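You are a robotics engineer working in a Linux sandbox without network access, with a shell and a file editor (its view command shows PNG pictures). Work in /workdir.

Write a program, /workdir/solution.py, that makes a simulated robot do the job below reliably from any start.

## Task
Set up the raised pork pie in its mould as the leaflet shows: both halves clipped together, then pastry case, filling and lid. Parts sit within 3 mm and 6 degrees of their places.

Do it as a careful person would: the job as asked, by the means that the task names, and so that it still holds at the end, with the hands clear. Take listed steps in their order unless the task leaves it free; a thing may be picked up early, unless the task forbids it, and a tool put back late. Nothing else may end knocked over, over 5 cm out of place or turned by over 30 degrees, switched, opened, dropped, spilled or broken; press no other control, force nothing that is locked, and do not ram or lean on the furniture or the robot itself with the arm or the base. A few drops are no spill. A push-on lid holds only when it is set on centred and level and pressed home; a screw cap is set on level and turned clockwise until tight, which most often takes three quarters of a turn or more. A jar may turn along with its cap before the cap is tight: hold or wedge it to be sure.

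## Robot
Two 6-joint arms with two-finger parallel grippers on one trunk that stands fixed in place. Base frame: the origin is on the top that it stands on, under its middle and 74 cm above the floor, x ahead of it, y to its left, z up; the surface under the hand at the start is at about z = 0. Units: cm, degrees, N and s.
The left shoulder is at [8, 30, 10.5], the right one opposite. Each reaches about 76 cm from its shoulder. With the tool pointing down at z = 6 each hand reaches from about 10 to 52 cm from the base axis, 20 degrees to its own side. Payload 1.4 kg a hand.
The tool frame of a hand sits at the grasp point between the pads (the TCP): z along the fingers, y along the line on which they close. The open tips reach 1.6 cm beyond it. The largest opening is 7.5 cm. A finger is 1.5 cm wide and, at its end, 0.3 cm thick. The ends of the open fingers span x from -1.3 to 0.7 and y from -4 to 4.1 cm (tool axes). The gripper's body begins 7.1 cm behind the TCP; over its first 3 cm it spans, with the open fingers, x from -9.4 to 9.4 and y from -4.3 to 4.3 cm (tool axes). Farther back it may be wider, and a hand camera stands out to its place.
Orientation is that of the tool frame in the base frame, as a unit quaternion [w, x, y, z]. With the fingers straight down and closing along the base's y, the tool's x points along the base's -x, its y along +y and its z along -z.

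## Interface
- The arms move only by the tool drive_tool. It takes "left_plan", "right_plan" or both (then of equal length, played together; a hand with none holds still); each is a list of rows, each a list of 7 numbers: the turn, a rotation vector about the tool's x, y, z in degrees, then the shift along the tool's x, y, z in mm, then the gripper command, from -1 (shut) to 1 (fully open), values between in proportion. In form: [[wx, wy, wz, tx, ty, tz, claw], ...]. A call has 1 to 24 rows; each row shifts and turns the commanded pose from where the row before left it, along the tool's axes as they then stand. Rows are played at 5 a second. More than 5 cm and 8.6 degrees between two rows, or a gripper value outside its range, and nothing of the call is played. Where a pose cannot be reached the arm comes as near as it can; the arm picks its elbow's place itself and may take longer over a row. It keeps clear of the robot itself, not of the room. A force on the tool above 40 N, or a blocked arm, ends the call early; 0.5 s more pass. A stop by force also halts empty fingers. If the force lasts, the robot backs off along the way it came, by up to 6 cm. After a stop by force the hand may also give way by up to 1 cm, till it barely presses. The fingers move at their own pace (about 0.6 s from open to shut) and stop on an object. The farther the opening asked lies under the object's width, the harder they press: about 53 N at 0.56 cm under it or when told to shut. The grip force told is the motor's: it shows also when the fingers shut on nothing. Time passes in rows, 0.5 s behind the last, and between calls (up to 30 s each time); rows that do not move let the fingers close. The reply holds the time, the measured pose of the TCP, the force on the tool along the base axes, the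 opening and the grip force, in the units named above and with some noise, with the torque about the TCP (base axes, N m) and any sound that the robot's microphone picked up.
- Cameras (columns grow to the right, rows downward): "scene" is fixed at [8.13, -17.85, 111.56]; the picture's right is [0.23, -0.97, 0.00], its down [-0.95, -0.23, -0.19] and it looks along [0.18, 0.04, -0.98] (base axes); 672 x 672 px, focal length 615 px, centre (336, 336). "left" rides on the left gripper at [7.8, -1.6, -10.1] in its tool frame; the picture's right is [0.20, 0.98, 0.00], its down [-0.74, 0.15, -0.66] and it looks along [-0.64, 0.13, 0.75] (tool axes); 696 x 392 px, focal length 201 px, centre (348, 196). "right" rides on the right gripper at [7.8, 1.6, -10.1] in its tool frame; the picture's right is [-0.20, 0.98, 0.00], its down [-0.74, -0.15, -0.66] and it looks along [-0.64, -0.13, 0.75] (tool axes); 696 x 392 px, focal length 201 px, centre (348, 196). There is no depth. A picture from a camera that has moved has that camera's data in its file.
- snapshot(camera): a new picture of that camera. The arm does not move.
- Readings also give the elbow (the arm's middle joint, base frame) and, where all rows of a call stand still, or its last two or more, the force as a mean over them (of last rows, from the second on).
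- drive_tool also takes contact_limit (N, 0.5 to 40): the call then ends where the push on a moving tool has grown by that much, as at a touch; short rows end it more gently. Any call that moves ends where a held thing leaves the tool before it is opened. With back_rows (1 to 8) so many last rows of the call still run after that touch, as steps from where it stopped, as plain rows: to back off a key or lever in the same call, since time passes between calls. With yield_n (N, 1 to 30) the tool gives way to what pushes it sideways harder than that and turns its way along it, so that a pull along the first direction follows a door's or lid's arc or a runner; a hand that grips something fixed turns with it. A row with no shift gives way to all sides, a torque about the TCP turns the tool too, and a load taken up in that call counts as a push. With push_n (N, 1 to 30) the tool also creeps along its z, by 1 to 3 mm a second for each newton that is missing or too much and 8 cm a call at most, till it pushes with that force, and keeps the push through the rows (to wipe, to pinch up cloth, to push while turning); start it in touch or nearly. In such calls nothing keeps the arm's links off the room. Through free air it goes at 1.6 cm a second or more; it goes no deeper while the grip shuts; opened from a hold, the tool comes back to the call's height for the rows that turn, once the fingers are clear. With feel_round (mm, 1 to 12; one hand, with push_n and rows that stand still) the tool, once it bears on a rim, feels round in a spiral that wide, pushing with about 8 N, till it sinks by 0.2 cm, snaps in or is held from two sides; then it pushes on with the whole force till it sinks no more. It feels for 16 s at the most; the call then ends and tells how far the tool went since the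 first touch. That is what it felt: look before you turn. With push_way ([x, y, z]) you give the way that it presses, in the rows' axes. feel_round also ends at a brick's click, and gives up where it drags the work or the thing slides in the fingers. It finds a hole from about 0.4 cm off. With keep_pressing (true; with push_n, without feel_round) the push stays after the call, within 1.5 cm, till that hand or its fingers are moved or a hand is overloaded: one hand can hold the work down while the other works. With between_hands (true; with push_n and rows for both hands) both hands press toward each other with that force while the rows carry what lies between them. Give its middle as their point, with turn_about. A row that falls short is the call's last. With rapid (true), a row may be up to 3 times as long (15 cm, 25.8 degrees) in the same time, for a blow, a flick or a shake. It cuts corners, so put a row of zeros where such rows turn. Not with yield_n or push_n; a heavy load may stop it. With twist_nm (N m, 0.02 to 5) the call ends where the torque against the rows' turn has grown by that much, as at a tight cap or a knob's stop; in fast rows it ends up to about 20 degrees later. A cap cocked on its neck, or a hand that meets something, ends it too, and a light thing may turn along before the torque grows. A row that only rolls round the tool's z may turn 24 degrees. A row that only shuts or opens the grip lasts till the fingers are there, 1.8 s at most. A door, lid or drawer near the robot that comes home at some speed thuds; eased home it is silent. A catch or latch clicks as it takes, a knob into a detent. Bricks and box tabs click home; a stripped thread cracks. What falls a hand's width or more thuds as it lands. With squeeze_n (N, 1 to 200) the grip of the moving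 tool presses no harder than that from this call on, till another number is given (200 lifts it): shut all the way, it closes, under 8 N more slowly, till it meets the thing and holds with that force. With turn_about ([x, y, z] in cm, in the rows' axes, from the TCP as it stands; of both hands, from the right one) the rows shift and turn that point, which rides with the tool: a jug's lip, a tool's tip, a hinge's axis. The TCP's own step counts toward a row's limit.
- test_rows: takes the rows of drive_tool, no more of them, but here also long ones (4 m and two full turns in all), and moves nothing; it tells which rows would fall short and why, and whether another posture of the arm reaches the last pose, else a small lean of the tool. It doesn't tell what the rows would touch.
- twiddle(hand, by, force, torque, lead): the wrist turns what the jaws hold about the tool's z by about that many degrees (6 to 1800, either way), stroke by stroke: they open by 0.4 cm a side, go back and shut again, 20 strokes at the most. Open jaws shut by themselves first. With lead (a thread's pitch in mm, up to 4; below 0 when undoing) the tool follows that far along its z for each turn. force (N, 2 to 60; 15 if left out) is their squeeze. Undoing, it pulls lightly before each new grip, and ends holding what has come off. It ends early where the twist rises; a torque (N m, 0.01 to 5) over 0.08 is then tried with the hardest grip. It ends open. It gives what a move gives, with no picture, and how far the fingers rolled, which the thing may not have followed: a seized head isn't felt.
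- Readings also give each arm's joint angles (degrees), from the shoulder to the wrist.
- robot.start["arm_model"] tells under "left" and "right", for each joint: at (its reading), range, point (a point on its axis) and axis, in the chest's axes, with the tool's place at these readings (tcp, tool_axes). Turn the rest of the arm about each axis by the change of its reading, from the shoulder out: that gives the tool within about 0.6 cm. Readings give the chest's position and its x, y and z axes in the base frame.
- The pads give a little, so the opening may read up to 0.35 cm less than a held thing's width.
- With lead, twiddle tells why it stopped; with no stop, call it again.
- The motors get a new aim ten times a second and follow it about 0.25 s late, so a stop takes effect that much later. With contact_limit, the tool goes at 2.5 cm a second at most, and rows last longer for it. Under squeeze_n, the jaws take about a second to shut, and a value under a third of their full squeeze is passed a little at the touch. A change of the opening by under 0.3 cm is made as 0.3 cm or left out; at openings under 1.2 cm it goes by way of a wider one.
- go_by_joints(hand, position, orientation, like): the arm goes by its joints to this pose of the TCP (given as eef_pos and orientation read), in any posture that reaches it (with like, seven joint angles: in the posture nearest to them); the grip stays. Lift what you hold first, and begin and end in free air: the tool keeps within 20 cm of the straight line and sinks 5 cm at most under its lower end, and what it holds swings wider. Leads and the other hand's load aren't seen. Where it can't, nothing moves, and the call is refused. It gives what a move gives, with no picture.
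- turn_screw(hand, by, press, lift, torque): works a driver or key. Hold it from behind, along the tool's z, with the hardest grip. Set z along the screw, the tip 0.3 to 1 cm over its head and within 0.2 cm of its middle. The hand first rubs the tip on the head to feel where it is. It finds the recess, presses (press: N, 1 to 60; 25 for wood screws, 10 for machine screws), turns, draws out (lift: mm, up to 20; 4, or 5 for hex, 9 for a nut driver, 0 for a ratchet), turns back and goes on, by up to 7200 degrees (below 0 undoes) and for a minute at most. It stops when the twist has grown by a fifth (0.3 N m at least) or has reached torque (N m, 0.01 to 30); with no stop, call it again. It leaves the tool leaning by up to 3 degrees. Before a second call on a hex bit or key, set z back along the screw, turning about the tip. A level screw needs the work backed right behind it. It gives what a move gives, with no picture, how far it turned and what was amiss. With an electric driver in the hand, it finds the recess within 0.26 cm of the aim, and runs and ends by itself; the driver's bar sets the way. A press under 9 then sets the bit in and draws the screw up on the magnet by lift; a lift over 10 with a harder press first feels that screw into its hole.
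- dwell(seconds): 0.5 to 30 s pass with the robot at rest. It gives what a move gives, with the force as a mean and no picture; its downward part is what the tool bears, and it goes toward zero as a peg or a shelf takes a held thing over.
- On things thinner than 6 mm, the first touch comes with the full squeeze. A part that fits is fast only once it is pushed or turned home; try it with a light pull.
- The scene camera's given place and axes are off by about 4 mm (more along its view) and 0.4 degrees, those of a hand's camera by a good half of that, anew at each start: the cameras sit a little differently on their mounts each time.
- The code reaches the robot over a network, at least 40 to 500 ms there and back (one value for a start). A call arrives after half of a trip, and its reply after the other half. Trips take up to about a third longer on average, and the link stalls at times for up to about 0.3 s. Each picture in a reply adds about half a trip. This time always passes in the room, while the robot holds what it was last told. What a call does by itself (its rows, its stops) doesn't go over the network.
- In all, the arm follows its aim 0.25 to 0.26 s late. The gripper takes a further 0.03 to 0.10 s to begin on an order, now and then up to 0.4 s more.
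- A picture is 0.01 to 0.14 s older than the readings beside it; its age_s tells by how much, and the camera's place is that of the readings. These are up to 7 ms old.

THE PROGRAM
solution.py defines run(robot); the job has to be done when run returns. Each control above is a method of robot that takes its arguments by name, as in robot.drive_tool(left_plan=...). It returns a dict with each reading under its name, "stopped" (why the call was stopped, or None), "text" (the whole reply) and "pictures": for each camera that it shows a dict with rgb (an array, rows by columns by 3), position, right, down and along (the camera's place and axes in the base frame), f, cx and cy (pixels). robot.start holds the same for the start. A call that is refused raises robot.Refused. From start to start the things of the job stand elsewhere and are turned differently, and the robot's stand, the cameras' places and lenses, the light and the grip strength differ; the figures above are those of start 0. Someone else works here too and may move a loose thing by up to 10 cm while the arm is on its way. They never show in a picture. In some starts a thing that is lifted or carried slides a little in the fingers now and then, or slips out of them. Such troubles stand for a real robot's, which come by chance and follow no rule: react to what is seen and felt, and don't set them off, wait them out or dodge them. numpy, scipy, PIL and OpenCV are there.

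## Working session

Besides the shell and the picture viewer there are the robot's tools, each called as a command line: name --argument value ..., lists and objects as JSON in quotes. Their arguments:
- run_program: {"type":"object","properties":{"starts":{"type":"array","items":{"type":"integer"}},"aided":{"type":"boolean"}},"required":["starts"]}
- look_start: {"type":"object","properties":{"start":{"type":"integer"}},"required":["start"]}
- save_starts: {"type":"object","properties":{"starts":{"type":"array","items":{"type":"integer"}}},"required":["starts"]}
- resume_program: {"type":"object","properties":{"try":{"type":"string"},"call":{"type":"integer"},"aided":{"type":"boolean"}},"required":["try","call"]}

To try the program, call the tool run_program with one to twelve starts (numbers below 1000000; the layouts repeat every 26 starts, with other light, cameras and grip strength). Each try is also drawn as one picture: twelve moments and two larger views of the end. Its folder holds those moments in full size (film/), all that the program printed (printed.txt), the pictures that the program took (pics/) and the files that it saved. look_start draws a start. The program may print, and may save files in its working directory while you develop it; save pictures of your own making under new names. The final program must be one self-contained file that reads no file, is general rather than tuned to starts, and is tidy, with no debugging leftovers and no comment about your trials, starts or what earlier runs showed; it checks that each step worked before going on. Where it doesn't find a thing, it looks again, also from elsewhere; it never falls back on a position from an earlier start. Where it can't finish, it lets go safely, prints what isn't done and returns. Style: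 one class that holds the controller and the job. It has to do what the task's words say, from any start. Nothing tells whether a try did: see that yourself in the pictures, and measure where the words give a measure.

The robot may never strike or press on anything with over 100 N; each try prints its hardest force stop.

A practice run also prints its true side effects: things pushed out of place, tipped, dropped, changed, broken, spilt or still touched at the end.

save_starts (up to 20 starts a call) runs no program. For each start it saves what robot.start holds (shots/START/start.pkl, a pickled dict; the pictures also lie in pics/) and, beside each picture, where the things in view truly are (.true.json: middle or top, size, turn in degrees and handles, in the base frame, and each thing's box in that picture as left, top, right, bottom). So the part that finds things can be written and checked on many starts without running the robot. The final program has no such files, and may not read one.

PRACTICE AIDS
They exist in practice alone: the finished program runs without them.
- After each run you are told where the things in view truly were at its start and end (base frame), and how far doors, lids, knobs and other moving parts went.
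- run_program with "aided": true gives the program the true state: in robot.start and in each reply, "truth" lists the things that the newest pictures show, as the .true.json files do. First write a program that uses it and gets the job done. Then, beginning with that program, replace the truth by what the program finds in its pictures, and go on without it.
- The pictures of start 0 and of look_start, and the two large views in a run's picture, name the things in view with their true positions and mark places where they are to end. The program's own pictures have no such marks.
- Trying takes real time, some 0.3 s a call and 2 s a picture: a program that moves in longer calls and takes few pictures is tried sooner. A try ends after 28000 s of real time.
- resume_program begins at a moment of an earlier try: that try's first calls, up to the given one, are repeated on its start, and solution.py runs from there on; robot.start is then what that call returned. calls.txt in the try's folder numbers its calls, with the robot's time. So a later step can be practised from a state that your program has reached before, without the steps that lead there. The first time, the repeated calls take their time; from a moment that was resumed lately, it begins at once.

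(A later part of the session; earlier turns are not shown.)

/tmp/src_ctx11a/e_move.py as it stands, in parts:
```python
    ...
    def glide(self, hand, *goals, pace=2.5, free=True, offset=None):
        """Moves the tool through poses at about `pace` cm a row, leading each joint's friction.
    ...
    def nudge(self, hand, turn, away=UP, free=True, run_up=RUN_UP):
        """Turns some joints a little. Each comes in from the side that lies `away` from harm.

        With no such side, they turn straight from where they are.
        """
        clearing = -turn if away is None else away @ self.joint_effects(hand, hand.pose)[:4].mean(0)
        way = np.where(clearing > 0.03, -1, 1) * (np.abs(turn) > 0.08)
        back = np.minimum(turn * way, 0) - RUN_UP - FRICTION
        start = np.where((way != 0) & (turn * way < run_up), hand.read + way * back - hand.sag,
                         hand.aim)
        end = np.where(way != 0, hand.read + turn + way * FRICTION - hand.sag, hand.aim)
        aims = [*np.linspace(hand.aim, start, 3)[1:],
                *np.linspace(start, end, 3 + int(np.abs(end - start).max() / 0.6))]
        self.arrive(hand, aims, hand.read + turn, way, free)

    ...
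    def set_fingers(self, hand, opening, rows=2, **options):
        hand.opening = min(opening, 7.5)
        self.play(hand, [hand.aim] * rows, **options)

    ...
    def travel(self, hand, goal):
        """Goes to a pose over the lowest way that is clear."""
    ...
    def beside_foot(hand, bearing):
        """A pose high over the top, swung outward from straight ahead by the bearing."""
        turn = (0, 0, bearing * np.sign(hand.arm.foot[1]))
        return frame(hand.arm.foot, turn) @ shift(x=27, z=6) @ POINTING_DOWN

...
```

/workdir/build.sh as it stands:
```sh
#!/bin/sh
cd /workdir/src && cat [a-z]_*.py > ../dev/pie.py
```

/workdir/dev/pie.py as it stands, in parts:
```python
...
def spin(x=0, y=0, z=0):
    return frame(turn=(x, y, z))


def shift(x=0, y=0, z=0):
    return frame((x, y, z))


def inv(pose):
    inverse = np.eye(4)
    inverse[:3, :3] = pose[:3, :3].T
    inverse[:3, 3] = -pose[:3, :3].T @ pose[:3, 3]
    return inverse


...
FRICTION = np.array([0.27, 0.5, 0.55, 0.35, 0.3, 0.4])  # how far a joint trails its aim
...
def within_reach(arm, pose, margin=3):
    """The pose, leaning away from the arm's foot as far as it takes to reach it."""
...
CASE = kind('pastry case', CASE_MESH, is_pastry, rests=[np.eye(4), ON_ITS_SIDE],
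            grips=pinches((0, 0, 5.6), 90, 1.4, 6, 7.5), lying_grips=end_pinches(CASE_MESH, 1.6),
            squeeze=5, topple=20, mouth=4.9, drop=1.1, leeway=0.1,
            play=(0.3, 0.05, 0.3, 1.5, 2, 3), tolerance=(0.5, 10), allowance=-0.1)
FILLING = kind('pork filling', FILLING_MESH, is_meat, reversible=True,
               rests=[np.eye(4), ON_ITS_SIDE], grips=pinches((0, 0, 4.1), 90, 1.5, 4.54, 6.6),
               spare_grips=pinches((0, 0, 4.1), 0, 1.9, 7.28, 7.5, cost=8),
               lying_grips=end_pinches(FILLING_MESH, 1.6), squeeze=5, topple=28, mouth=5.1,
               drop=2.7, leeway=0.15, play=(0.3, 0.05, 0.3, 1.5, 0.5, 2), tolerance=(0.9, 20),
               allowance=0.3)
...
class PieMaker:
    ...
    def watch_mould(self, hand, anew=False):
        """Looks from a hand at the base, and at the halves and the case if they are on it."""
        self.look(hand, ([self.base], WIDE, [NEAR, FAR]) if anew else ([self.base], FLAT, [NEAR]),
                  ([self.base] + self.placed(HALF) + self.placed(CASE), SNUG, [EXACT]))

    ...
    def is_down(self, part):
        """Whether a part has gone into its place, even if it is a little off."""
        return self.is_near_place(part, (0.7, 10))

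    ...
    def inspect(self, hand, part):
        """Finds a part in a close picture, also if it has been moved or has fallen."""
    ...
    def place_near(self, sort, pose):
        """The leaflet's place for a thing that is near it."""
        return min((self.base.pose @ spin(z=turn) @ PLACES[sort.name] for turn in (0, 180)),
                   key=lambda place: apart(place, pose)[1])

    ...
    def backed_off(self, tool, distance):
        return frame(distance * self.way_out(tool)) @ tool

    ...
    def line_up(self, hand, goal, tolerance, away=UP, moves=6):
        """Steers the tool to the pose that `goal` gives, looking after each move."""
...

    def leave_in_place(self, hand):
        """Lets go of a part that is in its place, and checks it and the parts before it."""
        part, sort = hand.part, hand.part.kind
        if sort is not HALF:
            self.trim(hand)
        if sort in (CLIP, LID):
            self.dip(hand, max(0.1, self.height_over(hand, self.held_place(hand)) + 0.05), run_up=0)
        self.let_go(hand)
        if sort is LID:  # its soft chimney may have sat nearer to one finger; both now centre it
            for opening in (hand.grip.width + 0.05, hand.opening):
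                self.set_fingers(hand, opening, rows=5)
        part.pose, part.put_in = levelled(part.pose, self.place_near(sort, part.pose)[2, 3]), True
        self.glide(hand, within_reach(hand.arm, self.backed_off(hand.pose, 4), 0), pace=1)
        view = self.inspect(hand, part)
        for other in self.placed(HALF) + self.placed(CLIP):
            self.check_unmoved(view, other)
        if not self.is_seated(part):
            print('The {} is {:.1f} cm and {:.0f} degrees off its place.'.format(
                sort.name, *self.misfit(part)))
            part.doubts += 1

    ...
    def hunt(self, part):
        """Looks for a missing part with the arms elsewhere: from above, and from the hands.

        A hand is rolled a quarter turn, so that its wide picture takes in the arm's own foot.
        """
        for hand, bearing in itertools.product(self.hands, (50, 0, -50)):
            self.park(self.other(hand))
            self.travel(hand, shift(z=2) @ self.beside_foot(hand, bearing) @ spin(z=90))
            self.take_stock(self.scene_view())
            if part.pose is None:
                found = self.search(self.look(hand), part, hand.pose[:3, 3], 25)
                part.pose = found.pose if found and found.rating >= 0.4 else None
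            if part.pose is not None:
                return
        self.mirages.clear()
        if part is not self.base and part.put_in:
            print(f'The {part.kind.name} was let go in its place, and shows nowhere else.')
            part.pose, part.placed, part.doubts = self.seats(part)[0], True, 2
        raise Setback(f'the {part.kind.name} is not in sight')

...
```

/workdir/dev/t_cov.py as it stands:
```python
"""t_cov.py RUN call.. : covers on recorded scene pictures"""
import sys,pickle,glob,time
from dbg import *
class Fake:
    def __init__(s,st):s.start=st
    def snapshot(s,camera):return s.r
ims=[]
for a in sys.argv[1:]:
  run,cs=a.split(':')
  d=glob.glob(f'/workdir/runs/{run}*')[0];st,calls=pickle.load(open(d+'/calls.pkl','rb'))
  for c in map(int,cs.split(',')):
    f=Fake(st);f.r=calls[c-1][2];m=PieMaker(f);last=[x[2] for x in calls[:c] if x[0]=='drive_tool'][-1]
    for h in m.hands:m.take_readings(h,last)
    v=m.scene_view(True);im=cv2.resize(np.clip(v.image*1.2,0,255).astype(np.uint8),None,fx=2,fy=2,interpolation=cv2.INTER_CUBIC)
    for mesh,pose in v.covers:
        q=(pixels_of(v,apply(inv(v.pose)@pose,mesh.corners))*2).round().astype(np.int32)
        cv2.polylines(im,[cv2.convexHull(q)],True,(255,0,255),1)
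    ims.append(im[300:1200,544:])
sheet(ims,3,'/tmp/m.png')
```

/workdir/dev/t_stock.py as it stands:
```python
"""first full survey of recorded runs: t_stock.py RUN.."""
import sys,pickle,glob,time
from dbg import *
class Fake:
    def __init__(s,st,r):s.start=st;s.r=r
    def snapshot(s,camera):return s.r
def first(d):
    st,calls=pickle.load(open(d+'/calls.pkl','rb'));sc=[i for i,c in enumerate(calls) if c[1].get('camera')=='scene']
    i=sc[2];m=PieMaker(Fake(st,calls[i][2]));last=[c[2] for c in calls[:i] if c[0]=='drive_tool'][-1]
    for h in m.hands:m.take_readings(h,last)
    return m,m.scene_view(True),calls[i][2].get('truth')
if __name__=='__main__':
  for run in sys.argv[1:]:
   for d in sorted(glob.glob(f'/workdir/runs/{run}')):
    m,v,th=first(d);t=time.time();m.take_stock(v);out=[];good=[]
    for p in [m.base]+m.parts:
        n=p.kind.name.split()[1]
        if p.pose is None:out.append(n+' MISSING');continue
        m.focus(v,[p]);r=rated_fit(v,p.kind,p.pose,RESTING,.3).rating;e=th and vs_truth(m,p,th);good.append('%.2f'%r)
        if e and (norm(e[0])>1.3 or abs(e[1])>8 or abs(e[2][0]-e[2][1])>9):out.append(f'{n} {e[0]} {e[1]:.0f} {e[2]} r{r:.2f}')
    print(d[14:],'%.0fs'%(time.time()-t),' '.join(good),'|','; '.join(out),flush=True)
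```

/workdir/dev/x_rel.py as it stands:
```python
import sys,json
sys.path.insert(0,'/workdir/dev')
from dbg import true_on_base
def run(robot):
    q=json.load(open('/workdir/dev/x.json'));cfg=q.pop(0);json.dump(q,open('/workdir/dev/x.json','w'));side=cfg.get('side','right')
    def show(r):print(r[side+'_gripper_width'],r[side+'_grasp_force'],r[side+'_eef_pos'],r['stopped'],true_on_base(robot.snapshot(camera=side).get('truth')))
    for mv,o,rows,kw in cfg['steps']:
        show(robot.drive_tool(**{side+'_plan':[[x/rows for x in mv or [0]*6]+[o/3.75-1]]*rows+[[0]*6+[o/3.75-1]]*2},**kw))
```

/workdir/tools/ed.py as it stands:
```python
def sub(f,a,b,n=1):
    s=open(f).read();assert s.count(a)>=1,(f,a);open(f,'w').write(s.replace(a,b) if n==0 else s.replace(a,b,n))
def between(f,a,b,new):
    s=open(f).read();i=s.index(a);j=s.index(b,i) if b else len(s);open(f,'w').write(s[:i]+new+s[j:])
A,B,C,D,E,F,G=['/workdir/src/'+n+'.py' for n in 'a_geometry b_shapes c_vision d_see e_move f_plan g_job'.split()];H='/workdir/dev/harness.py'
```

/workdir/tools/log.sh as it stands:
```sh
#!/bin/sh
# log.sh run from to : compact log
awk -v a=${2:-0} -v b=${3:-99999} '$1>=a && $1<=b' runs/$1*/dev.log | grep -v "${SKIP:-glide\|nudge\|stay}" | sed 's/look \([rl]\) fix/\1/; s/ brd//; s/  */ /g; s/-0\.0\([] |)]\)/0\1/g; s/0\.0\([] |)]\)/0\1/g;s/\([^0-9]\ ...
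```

```bash
cd /workdir; PYTHONPATH=tools python3 - <<'EOF'
from ed import *
sub(G,"self.travel(hand, shift(z=2) @ self.beside_foot(hand, bearing) @ spin(z=90))","self.travel(hand, self.beside_foot(hand, bearing) @ spin(z=90))")
sub(G,'''    def leave_in_place(self, hand):
''','''    def centre_filling(self, hand, part):
        """Pinches the rim of the case, whose soft wall then pushes the filling to the middle."""
        def goal():
            place = self.place_near(FILLING, hand.pose @ inv(hand.grip.pose))
            return shift(z=1.85) @ place @ hand.grip.pose

        self.set_fingers(hand, 7.5, rows=3)
        self.glide(hand, goal(), pace=0.8)
        self.watch_mould(hand)
        self.line_up(hand, goal, (0.12, 0.12), moves=4)
        self.set_fingers(hand, 0, rows=8, squeeze_n=CASE.squeeze)
        self.set_fingers(hand, 7.5, rows=3)

    def draw_off(self, hand, part):
        """Lifts the empty hand off a part, and looks at it."""
        self.glide(hand, within_reach(hand.arm, self.backed_off(hand.pose, 4), 0), pace=1)
        return self.inspect(hand, part)

    def leave_in_place(self, hand):
''')
sub(G,'''        self.glide(hand, within_reach(hand.arm, self.backed_off(hand.pose, 4), 0), pace=1)
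        view = self.inspect(hand, part)
        for other''','''        view = self.draw_off(hand, part)
        for _ in range(2 * (sort is FILLING)):
            if self.is_down(part) and abs((inv(self.base.pose) @ part.pose)[1, 3]) > 0.14:
                self.centre_filling(hand)
                view = self.draw_off(hand, part)
        for other''')
sub(G,"def centre_filling(self, hand, part):","def centre_filling(self, hand):")
sub(E,'''        end = np.where(way != 0, hand.read + turn + way * FRICTION - hand.sag, hand.aim)
''','''        end = start + way * np.maximum(way * (hand.read + turn - hand.sag - start) + FRICTION, 0.25)
''')
EOF
./build.sh; cp stub.py solution.py; cat dev/inject.json; grep -n "def nudge" -A16 src/e_move.py
```

```text
{}
104:    def nudge(self, hand, turn, away=UP, free=True, run_up=RUN_UP):
105-        """Turns some joints a little. Each comes in from the side that lies `away` from harm.
106-
107-        With no such side, they turn straight from where they are.
108-        """
109-        clearing = -turn if away is None else away @ self.joint_effects(hand, hand.pose)[:4].mean(0)
110-        way = np.where(clearing > 0.03, -1, 1) * (np.abs(turn) > 0.08)
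111-        back = np.minimum(turn * way, 0) - RUN_UP - FRICTION
112-        start = np.where((way != 0) & (turn * way < run_up), hand.read + way * back - hand.sag,
113-                         hand.aim)
114-        end = start + way * np.maximum(way * (hand.read + turn - hand.sag - start) + FRICTION, 0.25)
115-        aims = [*np.linspace(hand.aim, start, 3)[1:],
116-                *np.linspace(start, end, 3 + int(np.abs(end - start).max() / 0.6))]
117-        self.arrive(hand, aims, hand.read + turn, way, free)
118-
119-    def settle(self, hand, goal, tolerance, away=UP):
120-        """Brings the tool to a near pose by the readings, with as few joints as will do."""
```

```bash
cd /workdir; PYTHONPATH=tools python3 - <<'EOF'
from ed import *
sub(E,"end = start + way * np.maximum(way * (hand.read + turn - hand.sag - start) + FRICTION, 0.25)","end = start + way * (np.maximum(way * (hand.read + turn - hand.sag - start), 0) + FRICTION)")
EOF
./build.sh; cat tools/sum.sh; cd dev; OMP_NUM_THREADS=1 python3 t_stock.py '03[12]_*' 2>&1 | cut -c1-150
```

```text
#!/bin/sh
# sum.sh RUNNO : setbacks and seats of each try
for d in /workdir/runs/$1*/; do echo "== $(basename $d) $(tail -1 $d/dev.log | cut -c1-4)"; grep -h "SETBACK\|SEATED\|Error\|INJECT\|HUNT\|DOUBT\|!!\|stock .*\(MISS\|off\)" $d/dev.log | sed 's/  */ /g; s/SEATED \([a-z]*\) True/\1/; s/-0\.0\([] |)]\)/0\1/g; s/0\.0\([] |)]\)/0\1/g;s/\([^0-9]\)0\./\1./g; s/a move was stopped: stopped in//; s/; the commanded pose.*//;s/array//g' | awk '{ if ($0 ~ /TRUE/ && $2!="lid") { n=substr($2,1,3); if ($2=="SEATED") n=substr($3,1,3); split($0,a,"TRUE"); s=""; r=a[2]; while (match(r, n "\\([^)]*\\)")) { s=s " " substr(r,RSTART+3,RLENGTH-3); r=substr(r,RSTART+RLENGTH)}; print a[1] "T" s } else print }' | cut -c1-${W:-220}; done
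031_start113 24s 0.91 0.65 0.66 0.70 0.62 0.71 0.59 0.70 | 
031_start119 26s 0.82 0.59 0.67 0.66 0.57 0.70 0.64 0.71 | 
031_start121 25s 0.89 0.60 0.67 0.60 0.58 0.73 0.66 0.71 | 
031_start122 28s 0.88 0.66 0.70 0.69 0.54 0.72 0.64 0.72 | 
031_start123 25s 0.90 0.65 0.68 0.84 0.65 0.73 0.63 0.69 | half [0.99 0.86 0.  ] -0 (0, 0) r0.65; clip [ 0.97  0.89 -0.  ] 1 (0, 0) r0.84; lid [0.83 1
031_start124 30s 0.91 0.62 0.65 0.61 0.60 0.74 0.58 0.71 | 
032_start104 22s 0.90 0.66 0.68 0.61 0.54 0.74 0.65 0.75 | half [-0.68  1.15 -0.  ] 0 (0, 0) r0.66; half [-0.75  1.13  0.  ] 0 (0, 0) r0.68
032_start105 31s 0.86 0.61 0.70 0.71 0.64 0.69 0.50 0.71 | 
032_start106 24s 0.88 0.65 0.64 0.74 0.66 0.74 0.70 | filling MISSING
032_start126 25s 0.88 0.72 0.71 0.81 0.63 0.72 0.66 0.71 | 
032_start127 27s 0.86 0.54 0.65 0.71 0.56 0.72 0.61 0.71 | clip [ 1.18  0.6  -0.  ] -5 (0, 0) r0.71; clip [1.37 0.67 0.  ] -1 (0, 0) r0.56; case [ 1.2
032_start129 23s 0.92 0.67 0.74 0.60 0.56 0.74 0.59 0.74 | 
```

run_program --starts '[106,129,108,111,115,125]' --aided true

```text
start 106: the program ran to its end; ended at 1034 s after 300 calls; force stops 0; side effects: none; picture: runs/040_start106/film.png
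truly, at the start (base frame, cm): mould half middle [25.6, -2.9, 4.1], turned 14.0 degrees; mould half middle [39.4, -14.7, 4.1], turned -178.0 degrees; mould clip middle [19.5, -14.0, 4.3], turned -90.0 degrees; mould clip middle [19.5, -40.0, 4.3], turned -90.0 degrees; pastry case middle [40.7, -39.8, 4.3], turned 7.0 degrees; pork filling middle [11.6, -42.1, 2.3], turned 89.0 degrees; pastry lid middle [28.5, -47.0, 3.7], turned -90.0 degrees; mould base middle [29.0, -27.0, 1.9], turned -90.0 degrees; red prep board middle [29.0, -27.0, 1.8], turned -90.0 degrees
truly, at the end (base frame, cm): mould half middle [27.3, -27.0, 4.4], turned 90.0 degrees; mould half middle [30.6, -26.9, 4.4], turned -90.0 degrees; mould clip middle [29.0, -33.1, 4.6], turned -90.0 degrees; mould clip middle [28.9, -20.9, 4.6], turned 90.0 degrees; pastry case middle [29.0, -27.0, 5.0], turned 89.0 degrees; pork filling middle [11.6, -42.1, 2.3], turned 89.0 degrees; pastry lid middle [28.5, -47.0, 3.7], turned -90.0 degrees; mould base middle [29.0, -27.0, 1.9], turned -90.0 degrees; red prep board middle [29.0, -27.0, 1.8], turned -90.0 degrees
Setback: the mould half is not where it was.
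Setback: the mould half has slipped out.
Setback: the hand cannot be lined up.
Setback: the pork filling cannot be reached.
Setback: the pork filling is not in sight.
FAILED RuntimeError('too many setbacks')

start 129: the program ran to its end; ended at 1051 s after 364 calls; force stops 0; side effects: none; picture: runs/040_start129/film.png
truly, at the start (base frame, cm): mould half middle [28.4, -7.4, 4.1], turned 82.0 degrees; mould half middle [36.7, -13.0, 4.1], turned -90.0 degrees; mould clip middle [19.5, -19.0, 4.3], turned -90.0 degrees; mould clip middle [19.5, -45.0, 4.3], turned -90.0 degrees; pastry case middle [40.5, -53.8, 4.3], turned 42.0 degrees; pork filling middle [10.8, -45.5, 2.3], turned 100.0 degrees; pastry lid middle [28.5, -52.0, 3.7], turned -90.0 degrees; mould base middle [29.0, -32.0, 1.9], turned -90.0 degrees; red prep board middle [29.0, -32.0, 1.8], turned -90.0 degrees
truly, at the end (base frame, cm): mould half middle [27.3, -32.0, 4.4], turned 90.0 degrees; mould half middle [30.6, -32.0, 4.4], turned -90.0 degrees; mould clip middle [28.8, -38.2, 4.6], turned -91.0 degrees; mould clip middle [29.0, -25.9, 4.6], turned 90.0 degrees; pastry case middle [28.9, -32.0, 5.0], turned -90.0 degrees; pastry lid middle [29.1, -32.1, 8.6], turned -91.0 degrees
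Setback: the pastry case has slipped out.
Setback: the pork filling has slipped out.
The pie is set up.

start 108: the program ran to its end; ended at 773 s after 291 calls; force stops 0; side effects: none; picture: runs/040_start108/film.png
truly, at the start (base frame, cm): mould half middle [23.5, -9.3, 4.1], turned 1.0 degrees; mould half middle [44.3, -23.1, 4.1], turned -96.0 degrees; mould clip middle [24.5, -19.0, 4.3], turned -90.0 degrees; mould clip middle [24.5, -45.0, 4.3], turned -90.0 degrees; pastry case middle [45.4, -40.5, 4.3], turned -109.0 degrees; pork filling middle [23.6, -33.6, 3.6], turned -139.0 degrees; pastry lid middle [33.5, -52.0, 3.7], turned -90.0 degrees; mould base middle [34.0, -32.0, 1.9], turned -90.0 degrees; red prep board middle [34.0, -32.0, 1.8], turned -90.0 degrees
truly, at the end (base frame, cm): mould half middle [35.6, -32.0, 4.4], turned -90.0 degrees; mould half middle [32.2, -32.0, 4.4], turned 90.0 degrees; mould clip middle [33.8, -25.9, 4.6], turned 90.0 degrees; mould clip middle [33.8, -38.1, 4.6], turned -90.0 degrees; pastry case middle [33.9, -32.0, 5.0], turned 89.0 degrees; pastry lid middle [34.0, -32.0, 8.6], turned -90.0 degrees
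The pie is set up.

start 111: the program ran to its end; ended at 1042 s after 395 calls; force stops 0; side effects: none; picture: runs/040_start111/film.png
truly, at the start (base frame, cm): mould half middle [26.4, 23.6, 4.1], turned -142.0 degrees; mould half middle [40.1, 11.4, 4.1], turned -125.0 degrees; mould clip middle [19.5, 11.0, 4.3], turned -90.0 degrees; mould clip middle [19.5, -15.0, 4.3], turned -90.0 degrees; pastry case middle [41.1, -15.1, 4.3], turned -10.0 degrees; pork filling middle [20.8, -31.3, 3.2], turned -105.0 degrees; pastry lid middle [28.5, -22.0, 3.7], turned -90.0 degrees; pork pie leaflet middle [59.7, -6.5, 13.3], turned -88.0 degrees; mould base middle [29.0, -2.0, 1.9], turned -90.0 degrees; red prep board middle [29.0, -2.0, 1.8], turned -90.0 degrees
truly, at the end (base frame, cm): mould half middle [37.0, -3.3, 3.2], turned -166.0 degrees; mould half middle [26.2, -1.7, 4.4], turned 78.0 degrees; mould clip middle [29.7, -8.1, 2.4], turned -120.0 degrees; mould clip middle [37.2, 21.0, 2.1], turned 139.0 degrees; pastry case middle [41.1, -15.1, 4.3], turned -10.0 degrees; pork filling middle [20.8, -31.4, 3.1], turned -106.0 degrees; pastry lid middle [28.5, -22.0, 3.7], turned -90.0 degrees; mould base middle [29.0, -1.9, 1.9], turned -90.0 degrees; red prep board middle [29.0, -2.0, 1.8], turned -90.0 degrees; pork pie leaflet middle [59.7, -6.5, 13.3], turned -88.0 degrees
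Setback: the hand cannot be lined up.
Setback: the mould half has slipped out.
The mould half is 0.3 cm and 0 degrees off its place.
Setback: the mould clip has slipped out.
The mould clip is 0.3 cm and 1 degrees off its place.
Setback: the hand cannot be lined up.
Setback: the mould clip has slipped out.
Setback: the mould clip has slipped out.
Setback: the fingers missed the mould clip.
FAILED RuntimeError('too many setbacks')

start 115: the program ran to its end; ended at 877 s after 355 calls; force stops 0; side effects: none; picture: runs/040_start115/film.png
truly, at the start (base frame, cm): mould half middle [27.2, -3.0, 4.1], turned -90.0 degrees; mould half middle [42.9, -18.6, 4.1], turned 95.0 degrees; mould clip middle [19.5, -9.0, 4.3], turned -90.0 degrees; mould clip middle [19.5, -35.0, 4.3], turned -90.0 degrees; pastry case middle [38.2, -38.2, 4.3], turned 165.0 degrees; pork filling middle [15.7, -42.1, 3.6], turned 149.0 degrees; pastry lid middle [28.5, -42.0, 3.7], turned -90.0 degrees; mould base middle [29.0, -22.0, 1.9], turned -90.0 degrees; red prep board middle [29.0, -22.0, 1.8], turned -90.0 degrees
truly, at the end (base frame, cm): mould half middle [30.6, -21.9, 4.4], turned -89.0 degrees; mould half middle [27.3, -22.0, 4.4], turned 91.0 degrees; mould clip middle [29.1, -28.1, 4.6], turned -89.0 degrees; mould clip middle [28.9, -15.7, 4.6], turned 90.0 degrees; pastry case middle [29.0, -21.9, 5.0], turned -91.0 degrees; pork filling middle [28.9, -22.0, 4.8], turned 90.0 degrees; pastry lid middle [29.0, -22.0, 8.6], turned -89.0 degrees
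Setback: the mould clip has slipped out.
The pie is set up.

start 125: the program ran to its end; ended at 2155 s after 650 calls; force stops 0; side effects: none; picture: runs/040_start125/film.png
truly, at the start (base frame, cm): mould half middle [40.7, 24.9, 1.7], turned 168.0 degrees; mould half middle [44.1, 9.3, 4.1], turned -177.0 degrees; mould clip middle [24.5, 6.0, 4.3], turned -90.0 degrees; mould clip middle [24.5, -20.0, 4.3], turned -90.0 degrees; pastry case middle [43.5, -27.0, 4.3], turned -90.0 degrees; pork filling middle [24.2, -14.4, 3.6], turned -3.0 degrees; pastry lid middle [33.5, -27.0, 3.7], turned -90.0 degrees; mould base middle [34.0, -7.0, 1.9], turned -90.0 degrees; red prep board middle [34.0, -7.0, 1.8], turned -90.0 degrees; pork pie leaflet middle [64.7, -11.9, 13.3], turned -95.0 degrees
truly, at the end (base frame, cm): mould half middle [35.8, -6.9, 4.4], turned -91.0 degrees; mould half middle [31.7, -6.7, 4.4], turned 82.0 degrees; mould clip middle [34.1, -13.2, 4.6], turned -92.0 degrees; mould clip middle [34.2, -0.7, 4.6], turned 89.0 degrees; pastry case middle [34.1, -6.8, 5.0], turned -92.0 degrees; pork filling middle [34.2, -6.6, 4.8], turned 89.0 degrees; pastry lid middle [34.1, -7.0, 8.6], turned -91.0 degrees
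The mould half is 0.6 cm and 3 degrees off its place.
The mould half is 0.3 cm and 3 degrees off its place.
Setback: the mould clip sticks on its way down.
Setback: the hand cannot be lined up.
Setback: the hand cannot be lined up.
The mould clip is 0.4 cm and 0 degrees off its place.
The mould clip is 0.4 cm and 1 degrees off its place.
The mould clip is 0.3 cm and 2 degrees off its place.
The pastry lid is 0.2 cm and 0 degrees off its place.
The pie is set up.
```

```bash
cd /workdir; W=200 tools/sum.sh 040
```

```text
== 040_start106 
 7 stock filling MISSING
 12 SETBACK the mould half is not where it was
 16 stock filling MISSING
 29 SETBACK the mould half has slipped out
 34 stock filling MISSING
 62 SETBACK the hand cannot be lined up
 75 stock filling MISSING
105 half s.59 .14 .6 [.05 -.14 .30|-.1 -.2 179.4] T (0 -.05 0 -1/0)
109 stock filling MISSING
147 half s.56 .04 .2 [-.02 .03 .30|0 0 -.2] T (0 -.15 0 -1/0) (.1 -.05 0 0/0)
150 stock filling MISSING
190 clip s.62 .08 1.2 [6.07 -.02 .30|0 0 -1.2] T (-.05 0 0 0/0)
194 stock filling MISSING
230 clip s.56 .07 .5 [-6.19 -.06 .30|0 0 -179.5] T (-.05 0 0 0/0) (.05 -.1 0 0/0)
234 stock filling MISSING
263 case s.67 .09 .4 [-.08 .01 .70|-.1 -.2 179.6] T (0 0 0 -1/0)
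267 stock filling MISSING
267 HUNT filling
270 stock filling MISSING
274 SETBACK the pork filling cannot be reached
278 stock filling MISSING
278 HUNT filling
281 stock filling MISSING
284 stock filling MISSING
287 stock filling MISSING
293 stock filling MISSING
296 stock filling MISSING
299 stock filling MISSING
300 SETBACK the pork filling is not in sight
 if s.setbacks>=s.cfg.get('max',7):raise RuntimeError('too many setbacks')
RuntimeError: too many setbacks
== 040_start108 291 
 39 half s.58 .10 .2 [-.03 -.10 .30|-.1 0 -179.9] T (.1 -.05 0 0/0)
 72 half s.54 .09 1.3 [-.04 .04 .30|0 0 1.3] T (0 -.05 0 1/0) (.1 -.15 0 1/0)
111 clip s.53 .05 2.4 [-6.10 -.02 .30|0 0 177.6] T (.05 0 0 0/0)
149 clip s.58 .11 .4 [6.06 -.06 .30|0 0 -.4] T (.05 0 0 0/0) (-.05 -.1 0 0/0)
185 case s.67 .12 .2 [-.11 -.05 .70|0 0 -.2] T (-.1 -.1 0 0/0)
255 filling s.52 .13 2.4 [.09 -.09 1.20|0 0 -2.4] T (0 -.1 .1 -4/0)
288 lid s.55 .02 .6 [-.01 -.01 5.60|0 .1 -.6] TRUE hal(0 .05 0 0/0) hal(0 -.05 0 0/0) cli(.05 -.1 0 0/0) cli(-.05 -.1 0 0/0) cas(0 0 0 -1/0) fil(0 -.1 .1 -4/0) lid(0 .1 .1 0/0)
== 040_start111 
 38 SETBACK the hand cannot be lined up
 96 half s.60 .14 .7 [-.01 -.14 .30|0 0 -179.3] T (.1 .05 0 1/0)
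112 SETBACK the mould half has slipped out
158 SEATED half False s.46 .27 .3 [.12 .25 .30|0 0 .3] T (-.1 .25 0 5/0) (.1 -.05 0 3/0)
165 half s.43 .13 2.5 [.06 .14 .30|.2 .1 2.5] T (-.1 .25 0 5/0) (.1 -.05 0 3/0)
183 SETBACK the mould clip has slipped out
189 stock clip off [ . 1. -.] -173 (0, 0)
240 DOUBT moved half s.60 [.10 -.37 .30|0 0 178.6]
240 SEATED clip False s.45 .26 1.5 [6.09 -.25 .30|0 0 1.5] T (.35 .6 0 11/0)
243 stock clip off [-1. 1. -.] -9 (0, 0)
247 SEATED half False s.48 .44 1.3 [.15 -.42 .30|.2 -.3 178.7] T (0 .15 0 3/0) (.1 -.35 0 -1/0)
258 half s.50 .14 1.2 [.01 -.13 .30|0 0 -178.8] T (-.1 .35 0 6/0) (0 -.15 0 2/0)
263 stock clip off [-2. 1. -.] 10 (0, 0)
267 SEATED clip False s.27 .33 2.4 [6.15 .33 .30|0 0 2.4] T (.35 1.1 0 -8/0)
283 SETBACK the hand cannot be lined up
288 stock clip off [-1. 1. -.] 8 (0, 0)
314 stock clip off [-1. 1. -.] 8 (0, 0)
329 SETBACK the mould clip has slipped out
334 stock clip off [-1. 1. -.] 8 (0, 0) clip off [ . 1. -.] -79 (90, 90)
359 stock clip off [-1. 1. -.] 8 (0, 0) clip off [-1. -1. 2.] -17 (0, 90)
377 SETBACK the mould clip has slipped out
382 stock clip off [-1. 1. -.] 8 (0, 0) clip off [-1. -1. 2.] 0 (0, 90)
386 SEATED clip False s.23 .37 2.3 [6.10 .37 .30|.2 .2 2.3] T (.25 1 0 -6/0)
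393 SETBACK the fingers missed the mould clip
 if s.setbacks>=s.cfg.get('max',7):raise RuntimeError('too many setbacks')
RuntimeError: too many setbacks
== 040_start115 355 
 38 half s.59 .05 .8 [.05 .04 .30|-.1 0 .8] T (-.1 -.05 0 0/0)
 75 half s.57 .25 1.0 [.05 -.24 .30|0 0 -179.0] T (-.1 .05 0 2/0) (0 -.15 0 2/0)
113 clip s.61 .03 .8 [6.16 -.03 .30|0 0 -.8] T (-.05 0 0 0/0)
129 SETBACK the mould clip has slipped out
133 stock clip off [-1. . .] 66 (90, 90)
216 clip s.52 .13 .7 [-6.23 -.11 .30|0 0 179.3] T (-.05 .1 0 1/0) (-.15 -.1 0 0/0)
245 case s.68 .10 .4 [-.10 -.01 .70|-.1 0 179.6] T (-.1 0 0 -1/0)
305 filling s.48 .10 .1 [-.05 -.09 1.20|-.1 0 180] T (0 -.1 .1 0/0)
352 lid s.54 .06 .8 [.06 .01 5.60|0 -.1 .8] TRUE hal(-.1 -.05 0 1/0) hal(0 -.05 0 1/0) cli(-.05 .1 0 1/0) cli(-.15 -.1 0 0/0) cas(-.1 0 0 -1/0) fil(0 -.1 .1 0/0) lid(0 0 .1 1/0)
== 040_start125 650 
 43 half s.53 .14 .3 [-.07 -.11 .30|-.1 -.2 179.8] T (0 .05 0 -1/0)
119 SEATED half False s.45 .62 2.7 [.19 -.02 .80|2.6 .4 .7] T (.5 -.25 .3 2/3) (.1 -.35 0 2/0)
126 SEATED half False s.45 .67 3.9 [.46 -.10 .63|3.4 .8 1.8] T (.5 -.25 .3 2/3) (.1 -.35 0 2/0)
138 SEATED half False s.47 .27 3.5 [.13 .03 .31|.1 1.1 -3.3] T (.2 .05 0 -5/0) (-.2 -1.1 0 -12/0)
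145 half s.42 .31 3.1 [.22 .02 .30|.2 0 -3.1] T (.2 .05 0 -5/0) (-.2 -1.1 0 -12/0)
180 clip s.60 .20 4.1 [6.35 -.04 .30|0 0 -4.1] T (.15 -.1 0 -1/0)
285 SETBACK the mould clip sticks on its way down
297 stock half off [ 1. -1. .] 10 (0, 0)
301 SEATED half False s.25 .26 1.2 [-.19 .20 .30|0 0 -178.8] T (.1 -.05 0 -2/0) (-.1 -1.1 0 -10/0)
317 SETBACK the hand cannot be lined up
321 stock half off [ 1. -1. .] 11 (0, 0)
324 SEATED half False s.26 .29 1.5 [.05 -.29 .30|0 0 178.5] T (.1 -.05 0 -2/0) (-.2 -1.1 0 -10/0)
340 SETBACK the hand cannot be lined up
344 stock half off [ 1. -1. .] 9 (0, 0)
347 half s.23 .05 .9 [.03 .05 .30|0 0 179.1] T (.07 .05 0 -1/0) (-.15 -.95 0 -10/0)
353 half s.49 .27 .7 [.25 -.03 .30|0 0 -.7] T (.07 .05 0 -1/0) (-.15 -.95 0 -10/0)
422 SEATED clip False s.38 .35 .5 [-6.50 .01 .30|0 0 179.5] T (.15 .11 0 -1/0) (-.95 -.02 0 1/0)
428 SEATED clip False s.38 .34 2.4 [-6.49 .03 .30|.2 -.1 177.6] T (.15 .11 0 -1/0) (-.95 -.02 0 1/0)
455 SEATED clip False s.27 .39 1.2 [-6.21 .38 .30|0 0 178.8] T (.15 .11 0 -1/0) (-.46 .48 0 -3/0)
461 SEATED clip False s.44 .45 2.9 [-6.33 .41 .30|.2 -.1 177.1] T (.15 .11 0 -1/0) (-.46 .48 0 -3/0)
485 SEATED clip False s.42 .32 1.7 [-6.47 -.00 .30|0 0 178.3] T (.15 .11 0 -1/0) (-.05 -.01 0 0/0)
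492 clip s.63 .14 1.8 [-6.27 -.06 .30|0 0 -178.2] T (.15 .11 0 -1/0) (-.05 -.01 0 0/0)
530 case s.60 .15 1.0 [.14 -.04 .70|.2 -.1 179.0] T (.1 0 0 0/0)
591 filling s.33 .39 .1 [-.39 -.02 1.20|0 0 -179.9] T (-.2 0 .1 0/0)
625 SEATED lid False s.36 .22 .1 [-.22 -.03 5.60|0 0 .1] T (-.3 -.01 .1 0/0)
631 SEATED lid False s.43 .31 .4 [-.30 -.08 5.60|0 0 -.4] T (-.3 -.01 .1 0/0)
647 lid s.38 .04 .1 [.04 -.01 5.60|0 0 .1] TRUE hal(-.03 -.05 0 0/0) hal(-.16 -.85 0 -7/0) cli(.15 .01 0 -1/0) cli(-.05 -.11 0 0/0) cas(-.1 -.1 0 -1/0) fil(-.3 -.01 .1 0/0) lid(.1 -.1 .1 0/0)
== 040_start129 364 
 37 half s.50 .05 .6 [.03 -.02 .30|.1 0 -.5] T (0 -.05 0 -1/0)
 66 half s.51 .08 1.6 [.09 -.07 .30|0 -.1 178.4] T (0 -.05 0 -1/0) (0 .05 0 -1/0)
105 clip s.55 .14 2.7 [6.17 -.14 .30|0 0 -2.7] T (-.05 -.2 0 -1/0)
137 clip s.45 .09 .1 [-6.06 -.01 .30|0 0 179.9] T (-.05 -.2 0 -1/0) (.05 0 0 0/0)
154 SETBACK the pastry case has slipped out
194 case s.65 .10 .9 [-.10 -.02 .70|.1 0 .9] T (-.1 0 0 1/0)
224 stock filling off [ 1. . -.] 9 (0, 0)
238 SETBACK the pork filling has slipped out
316 filling s.33 .24 .4 [.19 -.15 1.20|.1 0 -.4] T (.1 -.2 .1 -1/0)
361 lid s.48 .03 1.0 [.02 .03 5.60|0 0 -1.0] TRUE hal(0 -.05 0 0/0) hal(0 -.05 0 0/0) cli(.05 -.2 0 -1/0) cli(.05 0 0 0/0) cas(0 -.1 0 0/0) fil(.2 -.1 .1 0/0) lid(.1 .1 .1 -1/0)
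```

```bash
cd /workdir; SKIP="stay\|glide" W=230 tools/log.sh 040_start125 76 150
```

```text
 77 l .41 .87
 77 inspect half .43 [-20.82 10.46 1.50|0 0 173.3] e(-.1 0 0 0 0/0)
 77 take half left 6.5 [1.11 3.12 4.60|-2.5 -19.9 -14.1] [-25. 27. 84. 70. -20. -95.]
 79 l .23 .87 half .53/.8[-20.82 10.48 173.4] e(-.1 0 0 0 0/0)
 81 l .16 .81 half .51/.9[-20.80 10.44 173.8] e(-.1 0 0 1 0/0)
 82 nudge J2 .38(+.19) J3 .00(+.38) J4 .00(-.48) J5 -.32(+.03)
 83 nudge J2 -.44(+.02) J3 .00(+.32) J5 .00(-.15)
 84 l .04 .87 half .48/.9[-20.78 10.44 173.7] e(-.1 0 0 1 0/0)
 85 fingers 0 -> .26 56.0 N
 87 l .10 .86 held .46 at [-20.84 10.12 2.43|-2.3 .5 173.4] e(-.1 -.1 0 -2 2/1) Fz-1.5
 91 l .20 .85 held .51 at [-.05 1.70 5.55|2.0 -4.0 1.0] e(0 .3 0 -0 4/5) Fz-2.1 base .62/.3[.11 .06 0] base .62/.3[.11 .06 0] half .56/.5[-.07 -.12 179.8]
 93 l .07 .85 held .52 at [.28 1.48 5.42|3.4 -3.4 .5] e(0 .2 0 0 5/5) Fz-.7 base .65/.3[.11 .04 -.4] base .65/.3[.11 .04 -.4] half .58/.5[-.08 -.11 179.9]
 95 l .05 .85 held .50 at [.09 1.35 5.86|3.5 -3.7 -.2] e(0 .3 0 -0 5/5) Fz-.7 base .64/.3[.11 .06 -.3] base .64/.3[.11 .06 -.3] half .60/.4[-.08 -.10 -180]
 97 l .02 .85 held .53 at [.34 1.54 6.16|4.3 -4.4 .1] e(0 .2 0 -0 6/6) Fz-.7 base .65/.3[.11 .03 -.4] base .65/.3[.11 .03 -.4] half .59/.5[-.08 -.10 180]
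 99 l .18 .86 held .52 at [-.12 .76 1.12|2.3 -.4 -.2] e(0 .1 0 -0 2/2) Fz-1.0 base .64/.4[.07 .03 -.2] base .64/.4[.07 .03 -.2] half .38/.8[-.08 -.10 -179.9]
100 nudge J2 .37(-.15) J4 .00(-.24) J5 .00(-.15) J6 -.57(+.44)
101 nudge J2 .00(+.40) J3 .27(-.08) J4 .00(+.19) J6 .00(-.24)
102 nudge J2 -.36(+.31) J3 .00(-.26) J4 .00(+.33)
103 l .08 .87 held .46 at [-.41 .68 .72|2.7 1.2 -1.1] e(0 .2 0 -1 3/1) Fz-2.9 base .65/.4[.00 .04 -.1] base .65/.4[.00 .04 -.1] half .35/.8[-.08 -.10 -179.6]
104 nudge J2 -.07(+.01) J3 .00(+.57) J4 -.65(-.26) J5 .36(-.17) J6 -1.33(-.06)
105 nudge J1 .00(-.19) J2 -.33(+.31) J3 .00(-.19) J4 -.17(+.33)
106 nudge J3 -.34(+.85) J4 .00(-.33)
107 l .13 .86 held .47 at [-.20 .52 .47|2.4 1.0 0] e(.1 .3 0 -1 3/1) Fz-1.9 base .68/.4[-.03 .03 0] base .68/.4[-.03 .03 0] half .39/.8[-.07 -.11 -179.6]
108 nudge J2 -.41(+.18) J3 .00(-.33) J4 -.28(+.15)
109 l .05 .87 held .47 at [.02 .63 .82|2.7 .4 .2] e(.1 .3 0 -1 3/1) Fz-2.7 base .66/.4[-.05 .04 -.2] base .66/.4[-.05 .04 -.2] half .41/.8[-.06 -.09 -179.9]
110 nudge J2 1.03(-1.05) J3 .00(+.56) J4 .00(-.44) J5 .00(-.15) J6 .00(-.21)
111 nudge J2 -.25(+.13) J3 .00(-.32) J4 .00(+.23) J5 .00(+.15) J6 .00(+.20)
112 nudge J3 .00(-.22) J4 1.16(-.51) J5 1.57(-.37) J6 -.31(-.04)
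113 l .07 .88 held .46 at [.13 .06 .97|.7 -.6 0] e(0 .3 0 -1 1/1) Fz-2.6 base .64/.4[.03 .03 .1] base .64/.4[.03 .03 .1] half .34/.6[-.07 -.11 -179.4]
114 nudge J3 .00(-.48) J4 .69(+.19) J5 .35(-.27) J6 -.50(+.21)
115 l .03 .87 held .49 at [-.03 -.13 1.15|.3 -.1 .4] e(0 .2 .1 -2 0/1) Fz-.5 base .68/.4[-.02 .04 .1] base .68/.4[-.02 .04 .1] half .38/.6[-.06 -.10 -179.7]
116 nudge J2 .75(-.52) J5 .00(+.23)
117 fingers 1.46 -> 1.46 0 N
119 l .33 .85 base .67/.3[.02 .03 -.1] e(0 0 -.1 -0 0/0)
119 inspect half .55 [.20 .01 2.30|2.5 .5 .6] e(.1 .3 .3 -1 3/3)
119 unmoved half s.45 [.06 -.34 .30|0 0 -179.7]
119 SEATED half False s.45 .62 2.7 [.19 -.02 .80|2.6 .4 .7] TRUE hal(.5 -.25 .3 2/3) hal(.1 -.35 0 2/0)
123 stock
123 take half right 1.2 [.68 3.20 4.58|15.7 0 179.3] TRUE-UP [ 37. 22. 89. 60. -7. -53.]
126 r .50 .85 base .72/.5[.06 .02 -.3] e(0 -.1 -.1 -0 0/0)
126 inspect half .55 [.52 -.07 2.13|3.2 .8 1.6] e(0 .1 .1 -0 3/3)
126 SEATED half False s.45 .67 3.9 [.46 -.10 .63|3.4 .8 1.8] TRUE hal(.5 -.25 .3 2/3) hal(.1 -.35 0 2/0)
126 take half right 1.2 [.68 3.20 4.58|15.7 0 179.3] TRUE-UP [ 37. 21. 92. 59. -7. -54.]
128 r .07 .85 base .61/.5[.12 .02 -.4] base .61/.5[.12 .02 -.4] half .35/.7[.03 -.32 -179.5] e(0 .1 0 -1 0/0)
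130 r .06 .87 base .58/.6[.15 .01 -.5] base .58/.6[.15 .01 -.5] half .33/.6[.05 -.32 -179.3] e(0 0 0 -1 0/0)
131 nudge J2 .00(+.19) J3 -.36(-.82) J4 .00(+.29) J5 .45(-.30)
132 nudge J3 .54(+.16) J5 .20(+.11)
133 r .01 .86 base .61/.6[.10 .01 -.6] base .61/.6[.10 .01 -.6] half .29/.6[.07 -.33 -179.1] e(0 0 0 -1 0/0)
134 fingers 0 -> .34 55.3 N
135 r .06 .86 held .26 at [.30 .04 .90|-1.9 1.6 -1.2] e(0 -.1 .4 4 2/2) Fz.1 base .51/.5[.12 -.03 0] base .51/.5[.12 -.03 0] half .17/.9[.07 -.33 -179.1]
136 fingers 1.54 -> 1.54 0 N
138 r .09 .84 base .55/.6[.06 -.01 -.5] e(0 -.1 -.1 -0 0/0)
138 inspect half .57 [.18 .02 1.82|-.1 1.1 -3.8] e(0 -.1 0 2 1/0)
138 unmoved half s.24 [.07 -.33 .30|0 0 -179.1]
138 SEATED half False s.47 .27 3.5 [.13 .03 .31|.1 1.1 -3.3] TRUE hal(.2 .05 0 -5/0) hal(-.2 -1.1 0 -12/0)
142 stock
142 take half right 1.5 [.48 3.20 4.60|31.3 0 177.3] TRUE-UP [ 32. 19. 96. 53. -17. -52.]
145 r .20 .86 base .57/.4[.09 -.02 -.3] e(0 -.1 -.1 -0 0/0)
145 inspect half .52 [.30 .00 1.81|0 0 -3.5] e(0 -.1 0 2 0/0)
145 SEATED half True s.42 .31 3.1 [.22 .02 .30|.2 0 -3.1] TRUE hal(.2 .05 0 -5/0) hal(-.2 -1.1 0 -12/0)
148 stock
148 take clip right 2.6 [.48 -.00 5.40|31.3 0 177.3] [ 61. 21. 92. 50. -11. -31.]
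```

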